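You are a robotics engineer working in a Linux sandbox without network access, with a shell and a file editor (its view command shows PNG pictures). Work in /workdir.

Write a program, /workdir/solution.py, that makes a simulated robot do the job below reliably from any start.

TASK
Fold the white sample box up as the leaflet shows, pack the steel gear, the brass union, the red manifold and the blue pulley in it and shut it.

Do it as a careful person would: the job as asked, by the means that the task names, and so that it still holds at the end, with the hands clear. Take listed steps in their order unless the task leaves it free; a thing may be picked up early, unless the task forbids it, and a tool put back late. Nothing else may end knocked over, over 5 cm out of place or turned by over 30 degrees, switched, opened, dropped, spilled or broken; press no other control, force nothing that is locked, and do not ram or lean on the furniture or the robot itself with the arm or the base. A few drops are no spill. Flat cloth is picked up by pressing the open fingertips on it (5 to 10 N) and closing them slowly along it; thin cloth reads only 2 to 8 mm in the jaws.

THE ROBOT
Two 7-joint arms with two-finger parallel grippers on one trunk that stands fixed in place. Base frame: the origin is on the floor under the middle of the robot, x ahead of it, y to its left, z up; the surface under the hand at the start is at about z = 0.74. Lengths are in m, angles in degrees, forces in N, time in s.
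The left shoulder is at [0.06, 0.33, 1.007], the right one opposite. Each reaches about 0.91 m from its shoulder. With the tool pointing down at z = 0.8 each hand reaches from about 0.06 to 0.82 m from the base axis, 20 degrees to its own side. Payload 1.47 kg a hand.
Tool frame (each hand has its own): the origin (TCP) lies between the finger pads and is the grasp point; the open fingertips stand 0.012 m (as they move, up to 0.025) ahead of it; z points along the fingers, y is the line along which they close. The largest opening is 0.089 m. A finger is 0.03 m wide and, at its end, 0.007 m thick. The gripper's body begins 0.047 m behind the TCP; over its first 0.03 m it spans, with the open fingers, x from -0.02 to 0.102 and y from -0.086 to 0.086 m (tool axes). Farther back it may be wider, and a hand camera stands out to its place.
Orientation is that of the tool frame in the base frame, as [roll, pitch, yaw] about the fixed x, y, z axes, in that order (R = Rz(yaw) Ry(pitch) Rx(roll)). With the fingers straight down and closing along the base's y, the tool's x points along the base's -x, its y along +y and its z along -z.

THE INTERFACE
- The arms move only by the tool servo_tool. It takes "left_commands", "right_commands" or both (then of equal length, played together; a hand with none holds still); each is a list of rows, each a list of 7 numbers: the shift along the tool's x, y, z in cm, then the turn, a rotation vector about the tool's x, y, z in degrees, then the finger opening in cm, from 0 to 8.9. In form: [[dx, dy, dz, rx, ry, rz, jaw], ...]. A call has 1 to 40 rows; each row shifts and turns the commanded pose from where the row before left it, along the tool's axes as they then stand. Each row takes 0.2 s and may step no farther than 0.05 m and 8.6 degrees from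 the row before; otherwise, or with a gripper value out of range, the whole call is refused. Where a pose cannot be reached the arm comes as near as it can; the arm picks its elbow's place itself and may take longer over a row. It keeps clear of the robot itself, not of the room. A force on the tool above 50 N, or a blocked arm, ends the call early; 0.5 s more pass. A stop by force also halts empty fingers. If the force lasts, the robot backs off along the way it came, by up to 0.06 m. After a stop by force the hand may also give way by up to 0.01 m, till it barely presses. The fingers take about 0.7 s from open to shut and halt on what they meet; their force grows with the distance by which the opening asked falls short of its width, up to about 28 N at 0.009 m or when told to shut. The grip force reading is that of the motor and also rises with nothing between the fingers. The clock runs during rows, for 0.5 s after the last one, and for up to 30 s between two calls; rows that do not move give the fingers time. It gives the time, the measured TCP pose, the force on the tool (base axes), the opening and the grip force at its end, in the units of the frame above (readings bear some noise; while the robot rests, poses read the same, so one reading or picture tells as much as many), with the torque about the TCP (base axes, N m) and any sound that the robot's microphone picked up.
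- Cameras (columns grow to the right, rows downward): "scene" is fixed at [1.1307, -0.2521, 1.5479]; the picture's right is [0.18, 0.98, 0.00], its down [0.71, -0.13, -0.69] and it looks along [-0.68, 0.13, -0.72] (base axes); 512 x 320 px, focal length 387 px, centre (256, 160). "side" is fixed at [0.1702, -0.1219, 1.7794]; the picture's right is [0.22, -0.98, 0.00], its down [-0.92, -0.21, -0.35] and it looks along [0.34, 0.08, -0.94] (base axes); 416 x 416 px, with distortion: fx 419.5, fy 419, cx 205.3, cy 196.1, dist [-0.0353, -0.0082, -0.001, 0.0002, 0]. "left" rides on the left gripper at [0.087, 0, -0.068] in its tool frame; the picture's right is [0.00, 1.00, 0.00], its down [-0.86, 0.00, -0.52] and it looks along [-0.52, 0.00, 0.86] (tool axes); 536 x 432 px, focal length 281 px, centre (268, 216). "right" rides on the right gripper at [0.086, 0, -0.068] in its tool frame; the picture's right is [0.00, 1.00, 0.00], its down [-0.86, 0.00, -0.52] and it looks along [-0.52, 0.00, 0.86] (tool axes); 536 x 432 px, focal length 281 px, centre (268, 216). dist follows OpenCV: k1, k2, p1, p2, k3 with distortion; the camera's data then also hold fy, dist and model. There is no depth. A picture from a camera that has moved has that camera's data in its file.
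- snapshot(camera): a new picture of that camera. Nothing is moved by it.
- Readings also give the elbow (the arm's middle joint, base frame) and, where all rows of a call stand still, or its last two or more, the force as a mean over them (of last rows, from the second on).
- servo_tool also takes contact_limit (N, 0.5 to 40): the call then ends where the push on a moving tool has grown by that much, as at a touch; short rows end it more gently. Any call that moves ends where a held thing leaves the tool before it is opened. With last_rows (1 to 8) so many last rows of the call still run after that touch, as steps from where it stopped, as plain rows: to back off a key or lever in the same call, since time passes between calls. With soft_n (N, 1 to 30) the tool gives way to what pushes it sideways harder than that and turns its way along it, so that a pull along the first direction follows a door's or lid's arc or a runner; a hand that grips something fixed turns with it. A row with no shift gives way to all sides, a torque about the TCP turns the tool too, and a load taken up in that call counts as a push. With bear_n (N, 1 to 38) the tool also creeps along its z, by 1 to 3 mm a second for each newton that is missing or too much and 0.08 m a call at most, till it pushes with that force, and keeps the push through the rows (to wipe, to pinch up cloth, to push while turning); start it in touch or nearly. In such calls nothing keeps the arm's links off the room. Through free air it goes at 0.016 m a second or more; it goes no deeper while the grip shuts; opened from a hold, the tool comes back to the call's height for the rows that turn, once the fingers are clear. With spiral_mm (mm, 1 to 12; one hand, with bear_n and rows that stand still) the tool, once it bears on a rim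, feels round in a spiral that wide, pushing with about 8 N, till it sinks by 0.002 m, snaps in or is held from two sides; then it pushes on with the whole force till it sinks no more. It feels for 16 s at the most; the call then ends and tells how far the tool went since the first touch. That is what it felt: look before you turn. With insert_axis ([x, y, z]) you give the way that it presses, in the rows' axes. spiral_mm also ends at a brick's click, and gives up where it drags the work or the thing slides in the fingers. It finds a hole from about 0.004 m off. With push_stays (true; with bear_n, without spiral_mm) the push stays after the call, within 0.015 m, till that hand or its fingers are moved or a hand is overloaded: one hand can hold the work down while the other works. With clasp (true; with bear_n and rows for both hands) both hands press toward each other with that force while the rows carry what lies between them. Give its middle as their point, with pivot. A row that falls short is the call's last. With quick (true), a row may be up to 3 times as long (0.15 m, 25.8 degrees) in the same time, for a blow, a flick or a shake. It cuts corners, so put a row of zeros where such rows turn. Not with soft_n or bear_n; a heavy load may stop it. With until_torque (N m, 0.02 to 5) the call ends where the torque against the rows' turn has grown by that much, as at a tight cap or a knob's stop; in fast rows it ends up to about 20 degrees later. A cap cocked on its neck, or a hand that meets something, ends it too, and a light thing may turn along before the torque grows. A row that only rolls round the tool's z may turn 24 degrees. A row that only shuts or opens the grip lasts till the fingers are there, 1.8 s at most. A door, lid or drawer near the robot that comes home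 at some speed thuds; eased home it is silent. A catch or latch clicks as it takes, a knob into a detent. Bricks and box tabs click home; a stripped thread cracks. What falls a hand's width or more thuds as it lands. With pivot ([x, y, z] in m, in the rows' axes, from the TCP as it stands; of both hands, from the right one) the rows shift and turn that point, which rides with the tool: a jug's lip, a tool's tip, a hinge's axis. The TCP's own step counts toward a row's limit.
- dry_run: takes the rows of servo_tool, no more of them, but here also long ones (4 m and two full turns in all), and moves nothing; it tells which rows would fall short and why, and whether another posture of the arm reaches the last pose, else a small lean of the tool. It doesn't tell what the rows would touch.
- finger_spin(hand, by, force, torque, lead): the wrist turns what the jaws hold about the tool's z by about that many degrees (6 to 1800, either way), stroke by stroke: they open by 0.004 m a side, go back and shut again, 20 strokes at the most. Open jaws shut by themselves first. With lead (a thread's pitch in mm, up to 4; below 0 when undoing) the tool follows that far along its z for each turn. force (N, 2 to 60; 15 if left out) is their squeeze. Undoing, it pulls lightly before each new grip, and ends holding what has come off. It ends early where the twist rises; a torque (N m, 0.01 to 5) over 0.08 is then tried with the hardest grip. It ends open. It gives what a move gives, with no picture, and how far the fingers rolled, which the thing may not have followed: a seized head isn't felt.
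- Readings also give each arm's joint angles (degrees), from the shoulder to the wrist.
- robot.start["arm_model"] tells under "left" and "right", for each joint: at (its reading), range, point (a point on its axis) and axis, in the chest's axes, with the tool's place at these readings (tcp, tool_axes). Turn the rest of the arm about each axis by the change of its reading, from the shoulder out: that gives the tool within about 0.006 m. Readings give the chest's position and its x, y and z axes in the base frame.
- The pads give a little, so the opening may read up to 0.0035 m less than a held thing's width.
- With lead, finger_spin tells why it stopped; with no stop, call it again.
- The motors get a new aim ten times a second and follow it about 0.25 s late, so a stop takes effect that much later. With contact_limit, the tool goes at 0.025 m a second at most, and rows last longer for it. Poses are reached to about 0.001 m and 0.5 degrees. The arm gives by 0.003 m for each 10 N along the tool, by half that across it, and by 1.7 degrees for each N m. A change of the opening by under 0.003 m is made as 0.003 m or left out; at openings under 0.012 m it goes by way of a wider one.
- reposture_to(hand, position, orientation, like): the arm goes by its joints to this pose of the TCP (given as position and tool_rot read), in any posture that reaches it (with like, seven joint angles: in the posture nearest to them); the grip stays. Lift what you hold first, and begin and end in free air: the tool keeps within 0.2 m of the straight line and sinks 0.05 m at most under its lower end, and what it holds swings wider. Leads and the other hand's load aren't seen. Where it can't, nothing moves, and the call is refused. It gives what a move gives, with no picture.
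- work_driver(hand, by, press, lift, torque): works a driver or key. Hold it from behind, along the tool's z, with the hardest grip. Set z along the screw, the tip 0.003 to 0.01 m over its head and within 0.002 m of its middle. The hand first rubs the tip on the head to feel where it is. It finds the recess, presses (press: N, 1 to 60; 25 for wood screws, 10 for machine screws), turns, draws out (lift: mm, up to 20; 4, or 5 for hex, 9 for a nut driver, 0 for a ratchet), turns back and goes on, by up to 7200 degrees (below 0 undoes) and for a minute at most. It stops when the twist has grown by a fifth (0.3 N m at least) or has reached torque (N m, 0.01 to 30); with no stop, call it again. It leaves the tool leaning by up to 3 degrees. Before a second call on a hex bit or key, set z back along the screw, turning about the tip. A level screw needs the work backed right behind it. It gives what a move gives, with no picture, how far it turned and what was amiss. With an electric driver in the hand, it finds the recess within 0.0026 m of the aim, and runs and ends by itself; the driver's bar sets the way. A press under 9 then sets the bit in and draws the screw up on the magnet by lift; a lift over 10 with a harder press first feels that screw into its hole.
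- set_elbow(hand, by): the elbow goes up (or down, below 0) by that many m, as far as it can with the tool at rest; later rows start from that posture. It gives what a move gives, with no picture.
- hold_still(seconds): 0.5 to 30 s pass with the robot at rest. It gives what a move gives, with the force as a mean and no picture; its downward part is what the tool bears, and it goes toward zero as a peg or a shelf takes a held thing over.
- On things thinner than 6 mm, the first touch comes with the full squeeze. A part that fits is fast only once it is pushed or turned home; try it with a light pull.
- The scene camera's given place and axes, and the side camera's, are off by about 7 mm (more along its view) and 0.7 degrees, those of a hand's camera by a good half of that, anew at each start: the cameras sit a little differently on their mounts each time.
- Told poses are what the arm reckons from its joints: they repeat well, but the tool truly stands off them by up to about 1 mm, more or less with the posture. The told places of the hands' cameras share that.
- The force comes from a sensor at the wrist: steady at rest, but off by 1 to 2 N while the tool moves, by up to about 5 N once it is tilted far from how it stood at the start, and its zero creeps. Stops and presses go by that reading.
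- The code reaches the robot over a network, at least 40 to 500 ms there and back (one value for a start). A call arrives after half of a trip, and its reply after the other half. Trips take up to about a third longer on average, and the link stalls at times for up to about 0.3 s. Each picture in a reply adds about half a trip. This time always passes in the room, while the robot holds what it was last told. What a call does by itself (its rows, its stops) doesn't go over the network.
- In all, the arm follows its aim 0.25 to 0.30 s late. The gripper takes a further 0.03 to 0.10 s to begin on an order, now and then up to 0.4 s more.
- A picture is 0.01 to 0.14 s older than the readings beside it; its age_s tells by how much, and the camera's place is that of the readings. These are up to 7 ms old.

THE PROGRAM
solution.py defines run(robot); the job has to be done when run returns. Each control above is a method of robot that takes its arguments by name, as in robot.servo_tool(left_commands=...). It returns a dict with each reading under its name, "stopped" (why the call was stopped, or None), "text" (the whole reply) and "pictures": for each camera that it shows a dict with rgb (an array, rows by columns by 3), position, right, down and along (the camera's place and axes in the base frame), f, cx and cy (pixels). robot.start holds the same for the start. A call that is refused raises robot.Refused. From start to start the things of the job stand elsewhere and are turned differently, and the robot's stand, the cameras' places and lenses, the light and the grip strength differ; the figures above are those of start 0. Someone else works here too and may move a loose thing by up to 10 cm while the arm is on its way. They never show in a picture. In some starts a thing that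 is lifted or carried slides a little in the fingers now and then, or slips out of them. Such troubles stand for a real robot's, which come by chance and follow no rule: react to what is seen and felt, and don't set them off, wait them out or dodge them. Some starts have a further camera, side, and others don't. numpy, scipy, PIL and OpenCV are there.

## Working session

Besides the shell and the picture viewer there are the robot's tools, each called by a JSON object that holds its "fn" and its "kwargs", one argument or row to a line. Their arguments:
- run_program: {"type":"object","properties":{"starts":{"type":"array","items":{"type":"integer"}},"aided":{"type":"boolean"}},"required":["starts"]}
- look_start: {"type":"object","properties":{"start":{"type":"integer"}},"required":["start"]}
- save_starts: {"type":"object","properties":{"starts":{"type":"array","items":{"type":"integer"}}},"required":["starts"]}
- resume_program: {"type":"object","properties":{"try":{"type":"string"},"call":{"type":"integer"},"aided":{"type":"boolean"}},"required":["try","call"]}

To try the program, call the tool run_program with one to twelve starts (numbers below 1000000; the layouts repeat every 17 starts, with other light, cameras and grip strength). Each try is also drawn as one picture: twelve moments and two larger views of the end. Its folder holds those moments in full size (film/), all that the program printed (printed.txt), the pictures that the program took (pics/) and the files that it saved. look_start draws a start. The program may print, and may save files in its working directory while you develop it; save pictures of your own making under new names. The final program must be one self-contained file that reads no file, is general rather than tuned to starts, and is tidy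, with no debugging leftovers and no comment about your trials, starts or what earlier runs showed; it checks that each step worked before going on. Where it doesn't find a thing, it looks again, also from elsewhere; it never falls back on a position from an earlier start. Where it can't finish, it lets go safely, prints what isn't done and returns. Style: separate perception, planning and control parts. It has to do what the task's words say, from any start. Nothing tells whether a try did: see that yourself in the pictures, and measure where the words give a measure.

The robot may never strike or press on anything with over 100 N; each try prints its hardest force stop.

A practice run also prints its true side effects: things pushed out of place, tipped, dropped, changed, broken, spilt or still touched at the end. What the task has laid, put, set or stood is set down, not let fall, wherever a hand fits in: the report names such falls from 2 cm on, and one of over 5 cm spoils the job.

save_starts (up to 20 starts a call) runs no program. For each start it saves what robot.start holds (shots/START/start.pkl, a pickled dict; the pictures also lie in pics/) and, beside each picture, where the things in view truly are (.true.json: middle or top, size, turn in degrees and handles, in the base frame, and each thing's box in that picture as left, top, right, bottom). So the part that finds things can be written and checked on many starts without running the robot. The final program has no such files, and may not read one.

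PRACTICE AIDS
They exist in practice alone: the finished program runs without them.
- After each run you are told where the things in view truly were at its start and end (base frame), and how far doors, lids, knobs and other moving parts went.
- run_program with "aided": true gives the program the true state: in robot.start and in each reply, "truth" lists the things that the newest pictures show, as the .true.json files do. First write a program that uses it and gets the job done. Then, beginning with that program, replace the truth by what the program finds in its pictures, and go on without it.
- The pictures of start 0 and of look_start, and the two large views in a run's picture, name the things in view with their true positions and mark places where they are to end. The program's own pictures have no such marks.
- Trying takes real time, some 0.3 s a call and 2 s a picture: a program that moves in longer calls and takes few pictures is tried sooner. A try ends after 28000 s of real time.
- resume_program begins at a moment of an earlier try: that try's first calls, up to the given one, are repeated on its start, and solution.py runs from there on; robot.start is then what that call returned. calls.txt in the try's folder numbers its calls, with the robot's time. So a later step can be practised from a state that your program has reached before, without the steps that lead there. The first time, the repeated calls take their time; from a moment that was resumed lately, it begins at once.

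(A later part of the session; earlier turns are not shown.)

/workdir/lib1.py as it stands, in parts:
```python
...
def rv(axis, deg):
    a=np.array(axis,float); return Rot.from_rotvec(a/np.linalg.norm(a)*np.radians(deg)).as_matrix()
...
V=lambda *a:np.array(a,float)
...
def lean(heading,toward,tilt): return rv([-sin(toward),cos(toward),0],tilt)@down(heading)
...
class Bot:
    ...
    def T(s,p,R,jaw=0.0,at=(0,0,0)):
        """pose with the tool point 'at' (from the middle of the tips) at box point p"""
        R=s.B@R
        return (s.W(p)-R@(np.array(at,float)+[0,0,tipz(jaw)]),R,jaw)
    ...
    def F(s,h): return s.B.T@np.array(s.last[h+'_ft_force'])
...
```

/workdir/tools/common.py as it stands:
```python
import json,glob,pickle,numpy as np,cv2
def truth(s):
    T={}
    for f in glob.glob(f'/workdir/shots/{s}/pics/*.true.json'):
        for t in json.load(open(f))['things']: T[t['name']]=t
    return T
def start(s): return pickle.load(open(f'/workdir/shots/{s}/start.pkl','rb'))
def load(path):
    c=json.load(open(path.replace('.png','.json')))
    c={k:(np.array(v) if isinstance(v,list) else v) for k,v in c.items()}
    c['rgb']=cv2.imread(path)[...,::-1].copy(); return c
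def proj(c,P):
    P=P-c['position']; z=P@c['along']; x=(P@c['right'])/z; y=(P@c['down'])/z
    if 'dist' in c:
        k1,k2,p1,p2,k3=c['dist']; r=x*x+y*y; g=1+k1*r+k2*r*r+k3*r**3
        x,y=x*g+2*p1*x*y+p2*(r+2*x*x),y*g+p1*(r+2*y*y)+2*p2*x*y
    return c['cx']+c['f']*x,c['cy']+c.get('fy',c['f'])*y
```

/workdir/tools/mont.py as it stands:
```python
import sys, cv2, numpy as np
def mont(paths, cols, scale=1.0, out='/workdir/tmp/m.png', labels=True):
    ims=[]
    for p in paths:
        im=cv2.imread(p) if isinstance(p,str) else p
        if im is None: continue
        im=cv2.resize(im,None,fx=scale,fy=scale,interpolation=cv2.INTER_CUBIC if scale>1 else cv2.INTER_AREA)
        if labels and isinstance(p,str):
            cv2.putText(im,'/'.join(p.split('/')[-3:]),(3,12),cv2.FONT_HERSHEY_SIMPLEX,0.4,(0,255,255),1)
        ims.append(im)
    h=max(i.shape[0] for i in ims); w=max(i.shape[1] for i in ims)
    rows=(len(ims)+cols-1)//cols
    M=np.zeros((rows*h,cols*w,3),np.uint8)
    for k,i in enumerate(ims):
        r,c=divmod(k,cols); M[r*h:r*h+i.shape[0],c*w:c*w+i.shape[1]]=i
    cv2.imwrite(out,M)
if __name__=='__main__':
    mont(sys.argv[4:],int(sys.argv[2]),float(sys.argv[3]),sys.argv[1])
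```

{"fn": "run_program", "kwargs": {
  "starts": [4,5,9,15],
  "aided": true
}}

```text
start 4: the program ran to its end; ended at 52 s after 23 calls; force stops 0; side effects: none; picture: runs/040_start4/film.png
truly, at the start (base frame, m): white sample box middle [0.446, -0.032, 0.741], turned 21.0 degrees; steel gear middle [0.405, -0.238, 0.748], turned -130.0 degrees; white sample box inside top [0.445, -0.03, 0.743], turned 21.0 degrees; brass union middle [0.708, -0.285, 0.751], turned -56.0 degrees; red manifold middle [0.592, -0.387, 0.749], turned -7.0 degrees; blue pulley middle [0.387, -0.321, 0.749], turned 1.0 degrees; white sample box back wall middle [0.402, 0.082, 0.741], turned to -0.0 degrees (shut 90.0, open 0.0); white sample box right back ear middle [0.511, 0.124, 0.741], turned to 0.0 degrees (shut 90.0, open 0.0); white sample box right side middle [0.555, 0.01, 0.741], turned to 0.0 degrees (shut 90.0, open 0.0); white sample box lid middle [0.36, 0.191, 0.741], turned to 0.0 degrees (shut 90.0, open 0.0); white sample box left back ear middle [0.293, 0.04, 0.741], turned to 0.0 degrees (shut 90.0, open 0.0); white sample box right lid wing middle [0.459, 0.233, 0.741], turned to 0.0 degrees (shut 90.0, open 0.0); white sample box left side middle [0.336, -0.074, 0.741], turned to 0.0 degrees (shut 90.0, open 0.0); white sample box front wall middle [0.489, -0.146, 0.741], turned to -0.0 degrees (shut 90.0, open 0.0); white sample box right front ear middle [0.599, -0.105, 0.741], turned to -0.0 degrees (shut 90.0, open 0.0); white sample box left lid wing middle [0.259, 0.156, 0.741], turned to 0.0 degrees (shut 90.0, open 0.0)
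truly, at the end (base frame, m): white sample box middle [0.446, -0.032, 0.741], turned 21.0 degrees; steel gear middle [0.405, -0.238, 0.748], turned -130.0 degrees; white sample box inside top [0.445, -0.03, 0.743], turned 21.0 degrees; brass union middle [0.708, -0.285, 0.751], turned -56.0 degrees; red manifold middle [0.592, -0.387, 0.749], turned -7.0 degrees; blue pulley middle [0.387, -0.321, 0.749], turned 1.0 degrees; white sample box lid middle [0.36, 0.191, 0.741], turned to 0.0 degrees (shut 90.0, open 0.0); white sample box back wall middle [0.402, 0.082, 0.741], turned to -0.0 degrees (shut 90.0, open 0.0); white sample box right lid wing middle [0.459, 0.233, 0.741], turned to 0.0 degrees (shut 90.0, open 0.0); white sample box right back ear middle [0.511, 0.124, 0.741], turned to 0.0 degrees (shut 90.0, open 0.0); white sample box left lid wing middle [0.259, 0.156, 0.741], turned to 0.0 degrees (shut 90.0, open 0.0); white sample box lid flap middle [0.32, 0.296, 0.741], turned to 0.0 degrees (shut 90.0, open 0.0); white sample box left back ear middle [0.293, 0.04, 0.741], turned to 0.0 degrees (shut 90.0, open 0.0); white sample box right side middle [0.555, 0.01, 0.741], turned to 0.0 degrees (shut 90.0, open 0.0); white sample box left side middle [0.336, -0.074, 0.741], turned to 0.0 degrees (shut 90.0, open 0.0); white sample box left front ear middle [0.38, -0.188, 0.741], turned to -0.0 degrees (shut 90.0, open 0.0)
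truly, parts that move: white sample box back wall turns from 90 (shut) to 0 (open) degrees: -0 at the start, -0 to -0 on the way, -0 at the end; white sample box right back ear turns from 90 (shut) to 0 (open) degrees: 0 at the start, 0 to 0 on the way, 0 at the end; white sample box right side turns from 90 (shut) to 0 (open) degrees: 0 at the start, 0 to 0 on the way, 0 at the end; white sample box lid turns from 90 (shut) to 0 (open) degrees: 0 at the start, 0 to 0 on the way, 0 at the end; white sample box left back ear turns from 90 (shut) to 0 (open) degrees: 0 at the start, 0 to 0 on the way, 0 at the end; white sample box right lid wing turns from 90 (shut) to 0 (open) degrees: 0 at the start, 0 to 0 on the way, 0 at the end; white sample box left side turns from 90 (shut) to 0 (open) degrees: 0 at the start, 0 to 0 on the way, 0 at the end; white sample box front wall turns from 90 (shut) to 0 (open) degrees: -0 at the start, -0 to -0 on the way, -0 at the end
left 7.3 [23.3, -61.3, -13.4, 161.1, -28.7, 44.5, 27.3] None
right 12.1 [19.3, -60.3, -11.0, 161.2, -24.9, 43.5, 24.1] stopped (right hand): the arm was blocked (forearm on something outside); the commanded pose is now the measured one
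['stopped', 'text', 'taken', 'truth', 'pictures']
0 [ 0.0054 -0.0064 -0.0042] [25.4, -8.5, 31.6, 127.8, -29.9, 46.9, 76.3] None
90 [ 0.0056 -0.007  -0.0044] [60.2, -9.3, -25.2, 129.3, 30.2, 44.8, -73.4] None
-90 [ 0.004  -0.0074 -0.004 ] [-4.7, 23.3, 62.8, 96.4, -35.2, 102.2, 153.6] None
0 [ 0.0001 -0.0002 -0.0011] [25.5, -25.5, 23.5, 143.7, -19.9, 40.6, 61.8] None
-90 [ 0.0009 -0.0004 -0.0008] [80.4, -30.0, -52.3, 137.7, 5.1, 45.9, -64.1] None
90 [ 0.0006  0.0008 -0.0007] [-20.7, -1.4, 60.1, 114.2, -22.5, 87.5, 134.6] None

start 5: the program ran to its end; ended at 51 s after 23 calls; force stops 0; side effects: none; picture: runs/040_start5/film.png
truly, at the start (base frame, m): white sample box middle [0.559, 0.054, 0.741], turned -26.0 degrees; steel gear middle [0.712, -0.144, 0.748], turned 33.0 degrees; white sample box inside top [0.559, 0.056, 0.743], turned -26.0 degrees; brass union middle [0.513, -0.237, 0.751], turned 50.0 degrees; red manifold middle [0.594, -0.3, 0.749], turned 147.0 degrees; blue pulley middle [0.405, -0.247, 0.749], turned 106.0 degrees; white sample box left side middle [0.453, 0.105, 0.741], turned to 0.0 degrees (shut 90.0, open 0.0); white sample box left front ear middle [0.4, -0.005, 0.741], turned to 0.0 degrees (shut 90.0, open 0.0); white sample box left back ear middle [0.507, 0.215, 0.741], turned to 0.0 degrees (shut 90.0, open 0.0); white sample box front wall middle [0.505, -0.056, 0.741], turned to 0.0 degrees (shut 90.0, open 0.0); white sample box back wall middle [0.612, 0.164, 0.741], turned to 0.0 degrees (shut 90.0, open 0.0); white sample box wall top middle [0.493, -0.082, 0.741], turned to 0.0 degrees (shut 90.0, open 0.0); white sample box inner wall middle [0.48, -0.107, 0.741], turned to 0.0 degrees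 (shut 90.0, open 0.0); white sample box right side middle [0.664, 0.003, 0.741], turned to 0.0 degrees (shut 90.0, open 0.0); white sample box left lid wing middle [0.569, 0.319, 0.741], turned to 0.0 degrees (shut 90.0, open 0.0); white sample box right front ear middle [0.61, -0.107, 0.741], turned to -0.0 degrees (shut 90.0, open 0.0)
truly, at the end (base frame, m): white sample box middle [0.559, 0.054, 0.741], turned -26.0 degrees; steel gear middle [0.712, -0.144, 0.748], turned 33.0 degrees; white sample box inside top [0.559, 0.056, 0.743], turned -26.0 degrees; brass union middle [0.513, -0.237, 0.751], turned 50.0 degrees; red manifold middle [0.594, -0.3, 0.749], turned 147.0 degrees; blue pulley middle [0.405, -0.247, 0.749], turned 106.0 degrees; white sample box left back ear middle [0.507, 0.215, 0.741], turned to 0.0 degrees (shut 90.0, open 0.0); white sample box left lid wing middle [0.569, 0.319, 0.741], turned to 0.0 degrees (shut 90.0, open 0.0); white sample box back wall middle [0.612, 0.164, 0.741], turned to 0.0 degrees (shut 90.0, open 0.0); white sample box lid middle [0.664, 0.269, 0.741], turned to -0.0 degrees (shut 90.0, open 0.0); white sample box left side middle [0.453, 0.105, 0.741], turned to 0.0 degrees (shut 90.0, open 0.0); white sample box lid flap middle [0.713, 0.37, 0.741], turned to 0.0 degrees (shut 90.0, open 0.0); white sample box right back ear middle [0.717, 0.112, 0.741], turned to 0.0 degrees (shut 90.0, open 0.0); white sample box right lid wing middle [0.761, 0.225, 0.741], turned to -0.0 degrees (shut 90.0, open 0.0); white sample box left front ear middle [0.4, -0.005, 0.741], turned to 0.0 degrees (shut 90.0, open 0.0); white sample box right side middle [0.664, 0.003, 0.741], turned to 0.0 degrees (shut 90.0, open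 0.0)
truly, parts that move: white sample box left side turns from 90 (shut) to 0 (open) degrees: 0 at the start, 0 to 0 on the way, 0 at the end; white sample box left front ear turns from 90 (shut) to 0 (open) degrees: 0 at the start, 0 to 0 on the way, 0 at the end; white sample box left back ear turns from 90 (shut) to 0 (open) degrees: 0 at the start, 0 to 0 on the way, 0 at the end; white sample box front wall turns from 90 (shut) to 0 (open) degrees: 0 at the start, 0 to 0 on the way, 0 at the end; white sample box back wall turns from 90 (shut) to 0 (open) degrees: 0 at the start, 0 to 0 on the way, 0 at the end; white sample box wall top turns from 90 (shut) to 0 (open) degrees: 0 at the start, 0 to 0 on the way, 0 at the end; white sample box inner wall turns from 90 (shut) to 0 (open) degrees: 0 at the start, 0 to 0 on the way, 0 at the end; white sample box right side turns from 90 (shut) to 0 (open) degrees: 0 at the start, 0 to 0 on the way, 0 at the end
left 8.1 [23.1, -61.5, -13.4, 161.3, -28.2, 44.4, 27.1] None
right 11.5 [11.1, -39.6, -4.9, 137.0, -7.5, 75.3, -128.1] stopped (right hand): the arm was blocked; the commanded pose is now the measured one
['stopped', 'text', 'taken', 'truth', 'pictures']
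0 [0. 0. 0.] [0.1, -89.6, -15.3, 162.5, -23.4, 92.9, -142.2] stopped in row 1 (right hand): the arm was blocked (forearm on something outside); the commanded pose is now the measured one
90 [ 0.0001 -0.0002 -0.0002] [-21.6, 35.4, 70.5, 100.1, -12.9, 45.9, -44.0] None
-90 [ 0.0001 -0.0004 -0.0001] [-107.5, -62.9, 104.3, 45.4, 31.6, 112.5, 109.9] None
0 [-0.0016 -0.     -0.0004] [26.1, -18.7, 3.3, 141.3, -26.2, 32.4, 48.5] None
-90 [-0.0013  0.0005  0.0002] [94.4, -17.8, -81.3, 119.9, 15.1, 56.6, -85.5] None
90 [-0.0014  0.0006 -0.0004] [-4.7, 8.2, 31.5, 105.7, -32.0, 83.9, 125.2] None

start 9: the program ran to its end; ended at 47 s after 23 calls; force stops 0; side effects: none; picture: runs/040_start9/film.png
truly, at the start (base frame, m): white sample box middle [0.441, 0.005, 0.741], turned -27.0 degrees; steel gear middle [0.3, -0.278, 0.748], turned -75.0 degrees; white sample box inside top [0.441, 0.007, 0.743], turned -27.0 degrees; brass union middle [0.532, -0.279, 0.751], turned 138.0 degrees; red manifold middle [0.376, -0.305, 0.749], turned -67.0 degrees; blue pulley middle [0.361, -0.423, 0.749], turned -14.0 degrees; white sample box back wall middle [0.496, 0.114, 0.741], turned to -0.0 degrees (shut 90.0, open 0.0); white sample box right side middle [0.545, -0.048, 0.741], turned to 0.0 degrees (shut 90.0, open 0.0); white sample box left side middle [0.336, 0.059, 0.741], turned to 0.0 degrees (shut 90.0, open 0.0); white sample box right back ear middle [0.6, 0.061, 0.741], turned to 0.0 degrees (shut 90.0, open 0.0); white sample box front wall middle [0.385, -0.104, 0.741], turned to -0.0 degrees (shut 90.0, open 0.0); white sample box left back ear middle [0.392, 0.167, 0.741], turned to 0.0 degrees (shut 90.0, open 0.0); white sample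 box wall top middle [0.372, -0.129, 0.741], turned to -0.0 degrees (shut 90.0, open 0.0); white sample box right front ear middle [0.489, -0.157, 0.741], turned to -0.0 degrees (shut 90.0, open 0.0); white sample box left front ear middle [0.281, -0.051, 0.741], turned to -0.0 degrees (shut 90.0, open 0.0); white sample box inner wall middle [0.359, -0.155, 0.741], turned to 0.0 degrees (shut 90.0, open 0.0)
truly, at the end (base frame, m): white sample box middle [0.441, 0.005, 0.741], turned -27.0 degrees; steel gear middle [0.3, -0.278, 0.748], turned -75.0 degrees; white sample box inside top [0.441, 0.007, 0.743], turned -27.0 degrees; brass union middle [0.532, -0.279, 0.751], turned 138.0 degrees; red manifold middle [0.376, -0.305, 0.749], turned -67.0 degrees; blue pulley middle [0.361, -0.423, 0.749], turned -14.0 degrees; white sample box lid middle [0.549, 0.219, 0.741], turned to 0.0 degrees (shut 90.0, open 0.0); white sample box back wall middle [0.496, 0.114, 0.741], turned to -0.0 degrees (shut 90.0, open 0.0); white sample box left lid wing middle [0.455, 0.27, 0.741], turned to 0.0 degrees (shut 90.0, open 0.0); white sample box left back ear middle [0.392, 0.167, 0.741], turned to 0.0 degrees (shut 90.0, open 0.0); white sample box right lid wing middle [0.646, 0.173, 0.741], turned to 0.0 degrees (shut 90.0, open 0.0); white sample box lid flap middle [0.6, 0.319, 0.741], turned to 0.0 degrees (shut 90.0, open 0.0); white sample box right back ear middle [0.6, 0.061, 0.741], turned to 0.0 degrees (shut 90.0, open 0.0); white sample box left side middle [0.336, 0.059, 0.741], turned to 0.0 degrees (shut 90.0, open 0.0); leaflet middle [0.767, 0.06, 0.873], turned -98.0 degrees; white sample box right side middle [0.545, -0.048, 0.741], turned to 0.0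 degrees (shut 90.0, open 0.0)
truly, parts that move: white sample box back wall turns from 90 (shut) to 0 (open) degrees: -0 at the start, -0 to -0 on the way, -0 at the end; white sample box right side turns from 90 (shut) to 0 (open) degrees: 0 at the start, 0 to 0 on the way, 0 at the end; white sample box left side turns from 90 (shut) to 0 (open) degrees: 0 at the start, 0 to 0 on the way, 0 at the end; white sample box right back ear turns from 90 (shut) to 0 (open) degrees: 0 at the start, 0 to 0 on the way, 0 at the end; white sample box front wall turns from 90 (shut) to 0 (open) degrees: -0 at the start, -0 to -0 on the way, -0 at the end; white sample box left back ear turns from 90 (shut) to 0 (open) degrees: 0 at the start, 0 to 0 on the way, 0 at the end; white sample box wall top turns from 90 (shut) to 0 (open) degrees: -0 at the start, -0 to -0 on the way, -0 at the end; white sample box right front ear turns from 90 (shut) to 0 (open) degrees: -0 at the start, -0 to -0 on the way, -0 at the end
left 8.3 [22.9, -61.2, -13.3, 161.2, -28.2, 44.2, 26.9] None
right 11.6 [23.1, -61.3, -13.3, 161.3, -28.5, 44.2, 26.9] None
['stopped', 'text', 'taken', 'truth', 'pictures']
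0 [-0.0004 -0.0001 -0.    ] [32.1, 4.7, 23.6, 114.2, -37.0, 48.9, 77.3] None
90 [ 0.0002 -0.0002  0.0001] [27.6, 4.8, 6.2, 113.7, 33.8, 48.6, -76.0] None
-90 [-0.0005  0.0002 -0.0007] [14.4, 34.1, 46.9, 75.9, -40.3, 107.4, 149.4] None
0 [-0.0001 -0.0001 -0.    ] [26.3, -19.8, 12.4, 141.0, -25.7, 36.3, 56.7] None
-90 [ 0.0003  0.0004 -0.0008] [86.1, -20.5, -65.8, 127.1, 13.3, 51.2, -77.8] None
90 [ 0.0005  0.0004 -0.0006] [-7.2, 7.1, 41.5, 107.2, -29.9, 87.5, 131.6] None

start 15: the program ran to its end; ended at 47 s after 23 calls; force stops 0; side effects: none; picture: runs/040_start15/film.png
truly, at the start (base frame, m): white sample box middle [0.417, 0.053, 0.741], turned -24.0 degrees; steel gear middle [0.689, -0.192, 0.748], turned 12.0 degrees; white sample box inside top [0.418, 0.055, 0.743], turned -24.0 degrees; brass union middle [0.354, -0.178, 0.751], turned -15.0 degrees; red manifold middle [0.351, -0.246, 0.749], turned 176.0 degrees; blue pulley middle [0.609, -0.244, 0.749], turned -163.0 degrees; white sample box inner wall middle [0.344, -0.11, 0.741], turned to -0.0 degrees (shut 90.0, open 0.0); white sample box wall top middle [0.355, -0.084, 0.741], turned to -0.0 degrees (shut 90.0, open 0.0); white sample box right side middle [0.524, 0.005, 0.741], turned to 0.0 degrees (shut 90.0, open 0.0); white sample box back wall middle [0.467, 0.165, 0.741], turned to -0.0 degrees (shut 90.0, open 0.0); white sample box front wall middle [0.367, -0.058, 0.741], turned to -0.0 degrees (shut 90.0, open 0.0); white sample box right back ear middle [0.574, 0.116, 0.741], turned to 0.0 degrees (shut 90.0, open 0.0); white sample box right front ear middle [0.474, -0.106, 0.741], turned to -0.0 degrees (shut 90.0, open 0.0); white sample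 box left side middle [0.31, 0.102, 0.741], turned to 0.0 degrees (shut 90.0, open 0.0); white sample box left back ear middle [0.361, 0.212, 0.741], turned to 0.0 degrees (shut 90.0, open 0.0); white sample box left front ear middle [0.26, -0.01, 0.741], turned to 0.0 degrees (shut 90.0, open 0.0)
truly, at the end (base frame, m): white sample box middle [0.417, 0.053, 0.741], turned -24.0 degrees; steel gear middle [0.689, -0.192, 0.748], turned 12.0 degrees; white sample box inside top [0.418, 0.055, 0.743], turned -24.0 degrees; brass union middle [0.354, -0.178, 0.751], turned -15.0 degrees; red manifold middle [0.351, -0.246, 0.749], turned 176.0 degrees; blue pulley middle [0.609, -0.244, 0.749], turned -163.0 degrees; white sample box lid middle [0.515, 0.272, 0.741], turned to 0.0 degrees (shut 90.0, open 0.0); white sample box back wall middle [0.467, 0.165, 0.741], turned to -0.0 degrees (shut 90.0, open 0.0); white sample box left lid wing middle [0.419, 0.319, 0.741], turned to 0.0 degrees (shut 90.0, open 0.0); white sample box left back ear middle [0.361, 0.212, 0.741], turned to 0.0 degrees (shut 90.0, open 0.0); white sample box right front ear middle [0.474, -0.106, 0.741], turned to -0.0 degrees (shut 90.0, open 0.0); white sample box inner wall middle [0.344, -0.11, 0.741], turned to -0.0 degrees (shut 90.0, open 0.0); white sample box wall top middle [0.355, -0.084, 0.741], turned to -0.0 degrees (shut 90.0, open 0.0); white sample box front wall middle [0.367, -0.058, 0.741], turned to -0.0 degrees (shut 90.0, open 0.0); white sample box right lid wing middle [0.615, 0.231, 0.741], turned to 0.0 degrees (shut 90.0, open 0.0); white sample box lid flap middle [0.562, 0.374, 0.741], turned to 0.0 degrees (shut 90.0, open 0.0)
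truly, parts that move: white sample box inner wall turns from 90 (shut) to 0 (open) degrees: -0 at the start, -0 to -0 on the way, -0 at the end; white sample box wall top turns from 90 (shut) to 0 (open) degrees: -0 at the start, -0 to -0 on the way, -0 at the end; white sample box right side turns from 90 (shut) to 0 (open) degrees: 0 at the start, 0 to 0 on the way, 0 at the end; white sample box back wall turns from 90 (shut) to 0 (open) degrees: -0 at the start, -0 to -0 on the way, -0 at the end; white sample box front wall turns from 90 (shut) to 0 (open) degrees: -0 at the start, -0 to -0 on the way, -0 at the end; white sample box right back ear turns from 90 (shut) to 0 (open) degrees: 0 at the start, 0 to 0 on the way, 0 at the end; white sample box right front ear turns from 90 (shut) to 0 (open) degrees: -0 at the start, -0 to -0 on the way, -0 at the end; white sample box left side turns from 90 (shut) to 0 (open) degrees: 0 at the start, 0 to 0 on the way, 0 at the end
left 6.8 [23.1, -61.1, -13.2, 161.1, -28.2, 44.4, 26.8] None
right 9.8 [12.2, -36.8, -5.7, 133.1, -5.1, 81.2, -156.2] stopped (right hand): the arm was blocked (forearm on something outside); the commanded pose is now the measured one
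['stopped', 'text', 'taken', 'truth', 'pictures']
0 [ 0.0002  0.0002 -0.    ] [-49.6, -54.7, 87.9, 106.5, 39.4, 54.9, 31.6] None
90 [-0.0002 -0.0004  0.0003] [-78.0, -14.2, 113.0, 111.5, 49.1, 52.4, -79.4] None
-90 [-0.0002 -0.0003 -0.0002] [-105.0, -35.5, 143.5, 70.8, -3.2, 100.2, 130.1] None
0 [-0.0009  0.0005 -0.0004] [27.2, -31.2, 8.2, 150.5, -22.2, 36.8, 50.4] None
-90 [-0.0006  0.0004 -0.0003] [82.8, -39.5, -64.4, 133.4, -7.8, 54.2, -65.5] None
90 [-0.0003  0.0009 -0.0004] [-13.4, -5.5, 40.2, 119.1, -24.8, 80.9, 123.6] None
```

```bash
cd /workdir; ls runs/040_start5/film runs/040_start5/pics; python3 tools/mont.py tmp/m.png 3 1 shots/5/pics/000_scene.png shots/15/pics/000_scene.png shots/0/pics/000_scene.png shots/5/pics/000_side.png shots/15/pics/000_side.png shots/0/pics/000_side.png
```

```text
runs/040_start5/film:
00_0s.png
01_8s.png
02_13s.png
03_13s.png
04_13s.png
05_18s.png
06_25s.png
07_32s.png
08_40s.png
09_40s.png
10_50s.png
11_51s.png

runs/040_start5/pics:
000_left.json
000_left.png
000_right.json
000_right.png
000_scene.json
000_scene.png
000_side.json
000_side.png
006_left.json
006_left.png
007_right.json
007_right.png
009_scene.json
009_scene.png
011_left.json
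011_left.png
012_right.json
012_right.png
015_right.json
015_right.png
018_right.json
018_right.png
021_right.json
021_right.png
025_left.json
025_left.png
027_left.json
027_left.png
030_left.json
030_left.png
```

View /workdir/tmp/m.png

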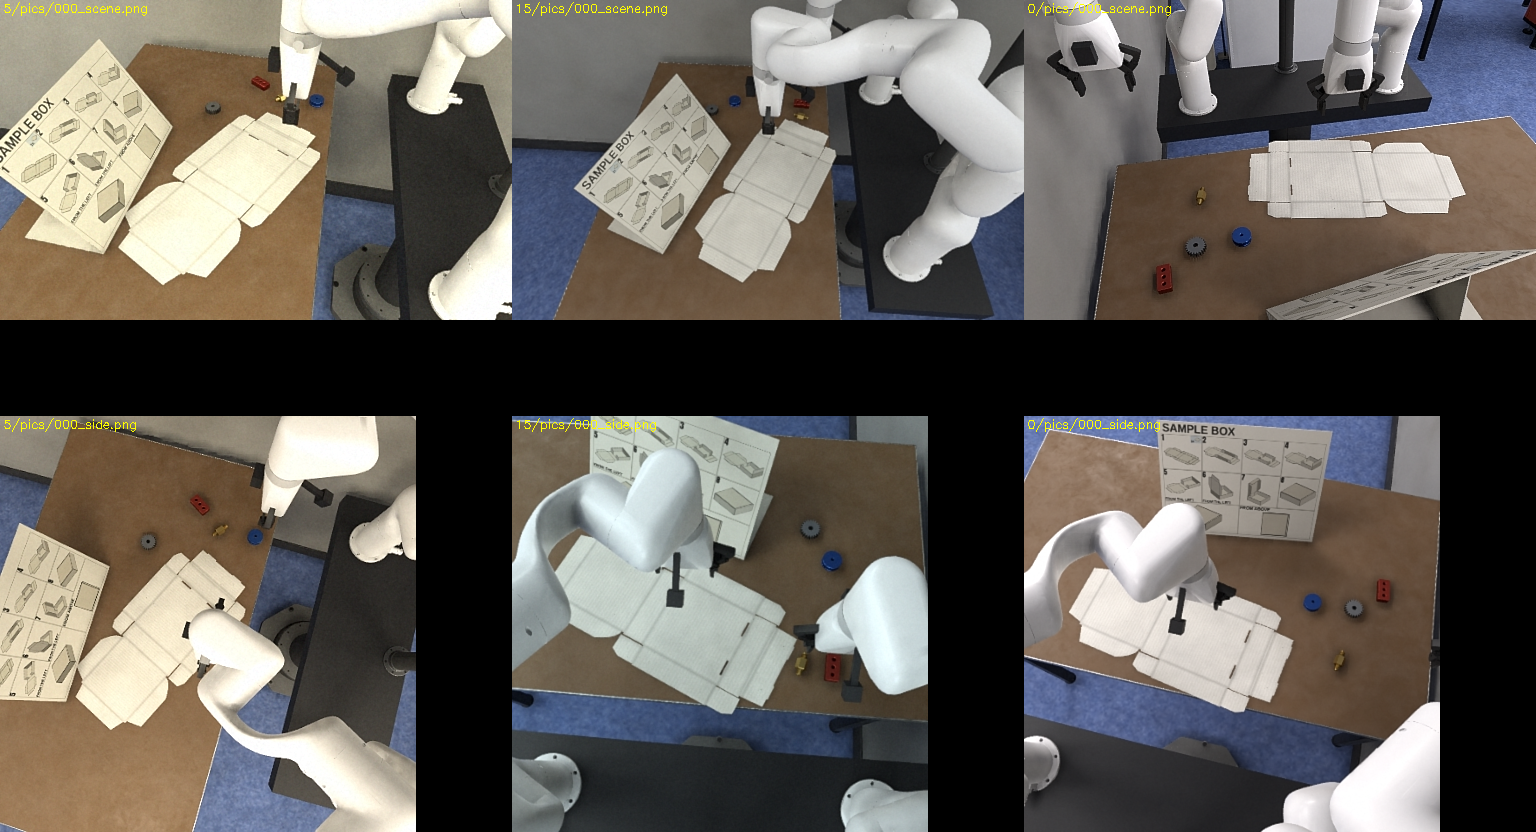

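View /workdir/runs/040_start5/film.png

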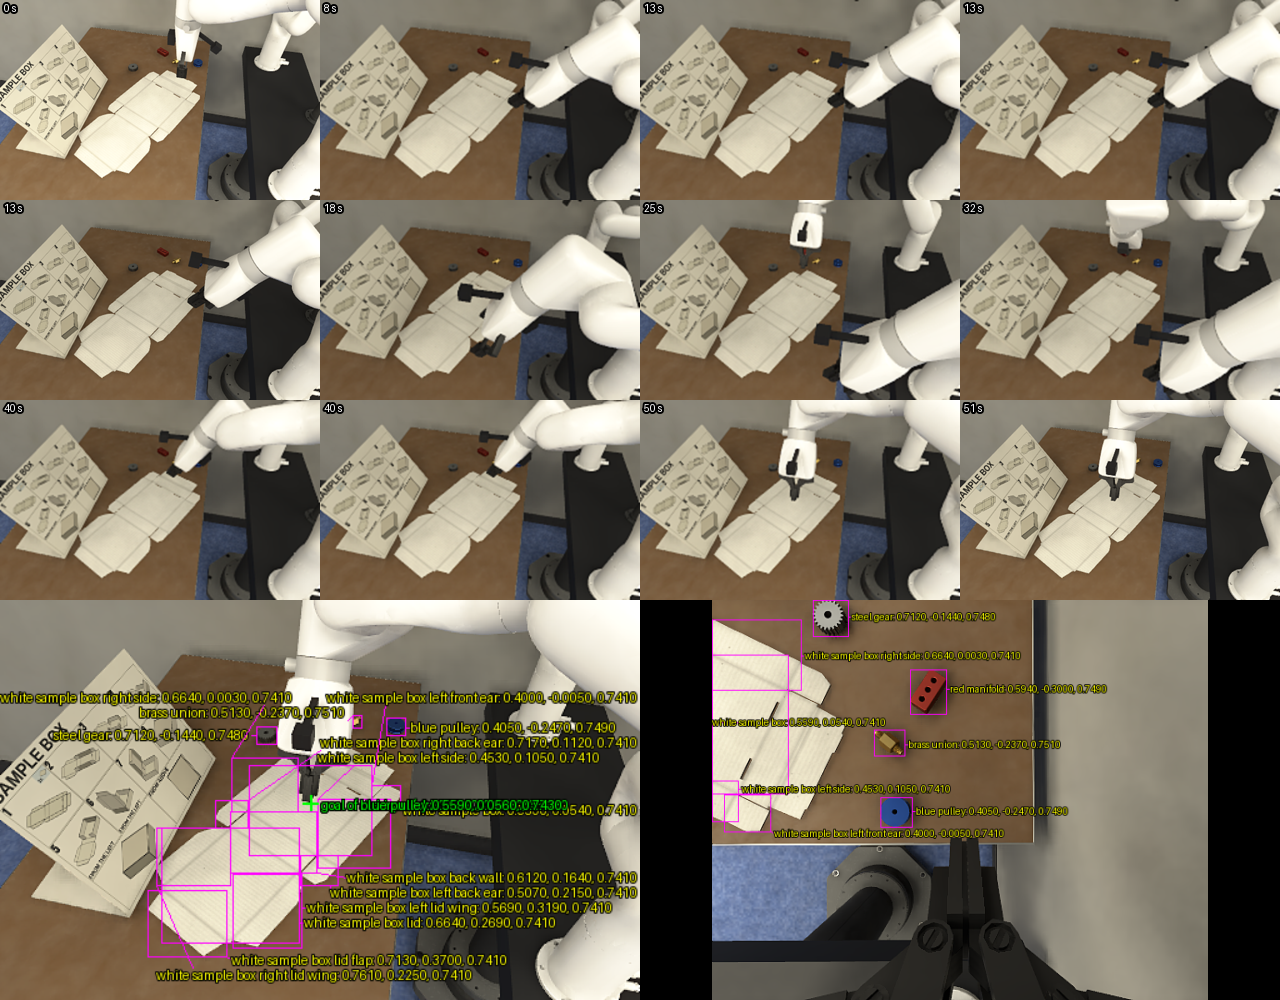

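```bash
cd /workdir; cat > tools/kin.py <<'E'
import numpy as np
from scipy.spatial.transform import Rotation as Rot
class Chain:
    def __init__(s,m,chest=(0,0,1.007)):
        s.q0=np.array(m['at']); s.P=np.array(m['point'])+chest; s.A=np.array(m['axis'],float); s.A/=np.linalg.norm(s.A,axis=1)[:,None]
        s.t=np.array(m['tcp'])+chest; s.R=Rot.from_matrix(np.array(m['tool_axes']).T).as_matrix(); s.lim=np.array(m['range'])
    def fk(s,q):
        R=np.eye(3); t=np.zeros(3); P=[];A=[];F=[]
        for p,a,d in zip(s.P,s.A,np.radians(np.array(q)-s.q0)):
            P.append(R@p+t); A.append(R@a); r=Rot.from_rotvec(a*d).as_matrix(); t=t+R@(p-r@p); R=R@r; F.append((R,t))
        return np.array(P),np.array(A),R@s.t+t,R@s.R,F
    def step(s,q,p,R,w=None,n=3,rw=1):
        w=np.ones(7) if w is None else w
        for _ in range(n):
            P,A,t,Rt,_=s.fk(q); J=np.r_[np.cross(A,t-P).T,A.T*rw]; e=np.r_[p-t,rw*Rot.from_matrix(R@Rt.T).as_rotvec()]
            q=q+np.degrees(w*(J.T@np.linalg.solve(J*w@J.T+1e-6*np.eye(6),e)))
        return q
    def servo(s,q,p,R,**k):
        _,_,p0,R0,_=s.fk(q); d=Rot.from_matrix(R0.T@R).as_rotvec(); out=[]
        for t in np.linspace(0,1,30)[1:]:
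            q=s.step(q,p0+(p-p0)*t,R0@Rot.from_rotvec(d*t).as_matrix(),**k); out.append(q)
        return out
E
cat > tmp/a.py <<'E'
import sys; sys.path.insert(0,'tools'); sys.path.insert(0,'.')
from common import *; from kin import *; from lib1 import *
d=start(9); print(d['arm_model']['right'])
def cam_pose(x,y,h,heading=0,tilt=31,jaw=0.0):
    R=lean(heading,heading+180,tilt); return (V(x,y,0.74+h)-R@V(0.087,0,-0.068),R)
C=Chain(d['arm_model']['right']); q=V(23.1,-61.3,-13.3,161.3,-28.5,44.2,26.9)
print(C.fk(q)[2],cam_pose(0.42,-0.30,0.42,0,38)[0])
c=V(0.441,0.005,0)+rv(Z,-27)@V(0,0.085,0); x=c[0]
for g in ([cam_pose(0.5,-0.1,0.42),cam_pose(x,c[1],0.36)],[cam_pose(x,c[1],0.36,45),cam_pose(x,c[1],0.36,90)],[cam_pose(x,c[1]-0.15,0.36,0),cam_pose(x,c[1]-0.15,0.36,-90)]):
    for k in g: q=C.servo(q,*k)[-1]
    print(q.round(1),C.fk(q)[0][3])
for q in ([32.1, 4.7, 23.6, 114.2, -37.0, 48.9, 77.3],[27.6, 4.8, 6.2, 113.7, 33.8, 48.6, -76.0],[14.4, 34.1, 46.9, 75.9, -40.3, 107.4, 149.4]): print(q,C.fk(q)[0][3])
for s in range(17):
    d=start(s); print(s,d['right_joint angles'],d['right_elbow'])
for s,q in ((4,[19.3,-60.3,-11.0,161.2,-24.9,43.5,24.1]),(5,[11.1,-39.6,-4.9,137.0,-7.5,75.3,-128.1]),(5,[0.1,-89.6,-15.3,162.5,-23.4,92.9,-142.2]),(15,[12.2,-36.8,-5.7,133.1,-5.1,81.2,-156.2])):
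    P,A,*_=C.fk(q); print(s,P[3],A[3],P[4])
E
python3 tmp/a.py
```

```text
{'at': [-64.79, -20.18, 37.42, 119.33, 12.4, 77.21, 148.09], 'range': [[-175.0, 175.0], [-116.0, 118.0], [-175.0, 175.0], [-3.0, 181.0], [-175.0, 175.0], [-95.0, 178.0], [-175.0, 175.0]], 'point': [[0.06, -0.33, 0.0], [0.06, -0.33, 0.0], [0.017, -0.2386, 0.275], [0.0625, -0.2604, 0.2894], [0.3691, -0.4315, 0.2875], [0.3691, -0.4315, 0.2875], [0.4337, -0.4717, 0.1906]], 'axis': [[0.0, 0.0, 1.0], [0.9048, 0.4259, 0.0], [-0.1469, 0.3121, 0.9386], [0.4756, 0.8543, -0.2096], [0.8281, -0.5152, -0.221], [0.5282, 0.8491, -0.0002], [0.0003, -0.0004, -1.0]], 'slides': [False, False, False, False, False, False, False], 'tcp': [0.4337, -0.4718, 0.0408], 'tool_axes': [[-1.0, -0.0004, -0.0003], [-0.0004, 1.0, -0.0004], [0.0003, -0.0004, -1.0]]}
[ 0.3935 -0.2999  1.0527] [ 0.3933 -0.3     1.0529]
[ 34.7   4.6  20.9 114.2 -36.7  48.7  76.9] [ 0.109  -0.2733  1.2951]
[ 30.4   4.8   3.2 113.7  34.5  48.7 -76.7] [ 0.1246 -0.2886  1.2946]
[ 13.2  34.6  48.7  75.7 -41.  107.8 149.5] [ 0.241  -0.247   1.2283]
[32.1, 4.7, 23.6, 114.2, -37.0, 48.9, 77.3] [ 0.1098 -0.2739  1.2951]
[27.6, 4.8, 6.2, 113.7, 33.8, 48.6, -76.0] [ 0.1252 -0.2895  1.2946]
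[14.4, 34.1, 46.9, 75.9, -40.3, 107.4, 149.4] [ 0.2384 -0.2446  1.2295]
0 [-74.8, -26.1, 40.6, 116.5, 16.8, 84.2, 141.1] [0.0691, -0.2308, 1.288]
1 [52.2, -39.7, -29.6, 127.9, -18.5, 88.1, -150.8] [-0.013, -0.4661, 1.2619]
2 [43.4, -29.6, -22.4, 125.7, -11.0, 82.2, -154.9] [-0.001, -0.4151, 1.286]
3 [19.0, -20.0, -9.5, 127.5, -3.3, 72.2, -169.0] [0.0139, -0.3551, 1.2998]
4 [-54.6, -36.4, 38.7, 126.3, 21.9, 84.1, 155.8] [0.0052, -0.1961, 1.267]
5 [20.2, -23.0, -2.5, 125.3, -0.9, 77.7, -161.9] [-0.0009, -0.3551, 1.2967]
6 [-57.6, -40.1, 33.9, 128.3, 21.1, 86.9, 148.4] [0.0011, -0.183, 1.2591]
7 [-69.6, -31.5, 44.3, 124.7, 21.8, 79.7, 146.0] [0.0521, -0.2041, 1.277]
8 [-86.4, -55.3, 61.1, 129.6, 46.2, 86.7, 136.1] [0.0921, -0.1008, 1.1952]
9 [-64.8, -20.2, 37.4, 119.3, 12.4, 77.2, 148.1] [0.062, -0.2601, 1.296]
10 [21.8, -31.3, 3.9, 142.4, 2.2, 68.8, -155.7] [-0.041, -0.3672, 1.2851]
11 [-88.9, -26.8, 70.2, 119.0, 26.3, 72.5, 150.5] [0.1069, -0.2129, 1.2771]
12 [38.0, -18.5, -14.5, 122.6, -4.7, 75.4, -154.6] [0.0329, -0.368, 1.3013]
13 [35.3, -19.4, -12.7, 120.5, -4.3, 78.4, -155.7] [0.0268, -0.3682, 1.3001]
14 [35.9, -10.7, -24.2, 124.0, -4.8, 65.8, -166.0] [0.067, -0.352, 1.3039]
15 [19.8, -33.9, 4.4, 142.3, 2.6, 71.5, -157.3] [-0.054, -0.367, 1.279]
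16 [-68.1, -23.3, 36.0, 123.3, 13.8, 76.3, 142.3] [0.06, -0.2472, 1.293]
4 [-0.1528 -0.4151  1.197 ] [-0.2352  0.9577  0.1657] [ 0.1884 -0.3327  1.2053]
5 [-0.0828 -0.3626  1.2661] [-0.1272  0.9904  0.0544] [ 0.2642 -0.3197  1.2981]
5 [-0.2326 -0.3443  1.0597] [0.0002 0.9646 0.2638] [ 0.072  -0.3904  1.2282]
15 [-0.0695 -0.3633  1.2729] [-0.1326  0.9894  0.0595] [ 0.2767 -0.3192  1.3114]
```

```bash
cd /workdir; python3 tools/mont.py tmp/m.png 3 1 runs/040_start9/pics/00[5-9]_{left,right}.png runs/040_start9/pics/01*_{left,right}.png  runs/040_start9/pics/02*_{left,right}.png; ls runs/040_start9/pics/*.png
```

```text
runs/040_start9/pics/000_left.png
runs/040_start9/pics/000_right.png
runs/040_start9/pics/000_scene.png
runs/040_start9/pics/000_side.png
runs/040_start9/pics/007_left.png
runs/040_start9/pics/008_right.png
runs/040_start9/pics/009_scene.png
runs/040_start9/pics/011_left.png
runs/040_start9/pics/012_right.png
runs/040_start9/pics/015_right.png
runs/040_start9/pics/017_right.png
runs/040_start9/pics/020_right.png
runs/040_start9/pics/024_left.png
runs/040_start9/pics/026_left.png
runs/040_start9/pics/029_left.png
```

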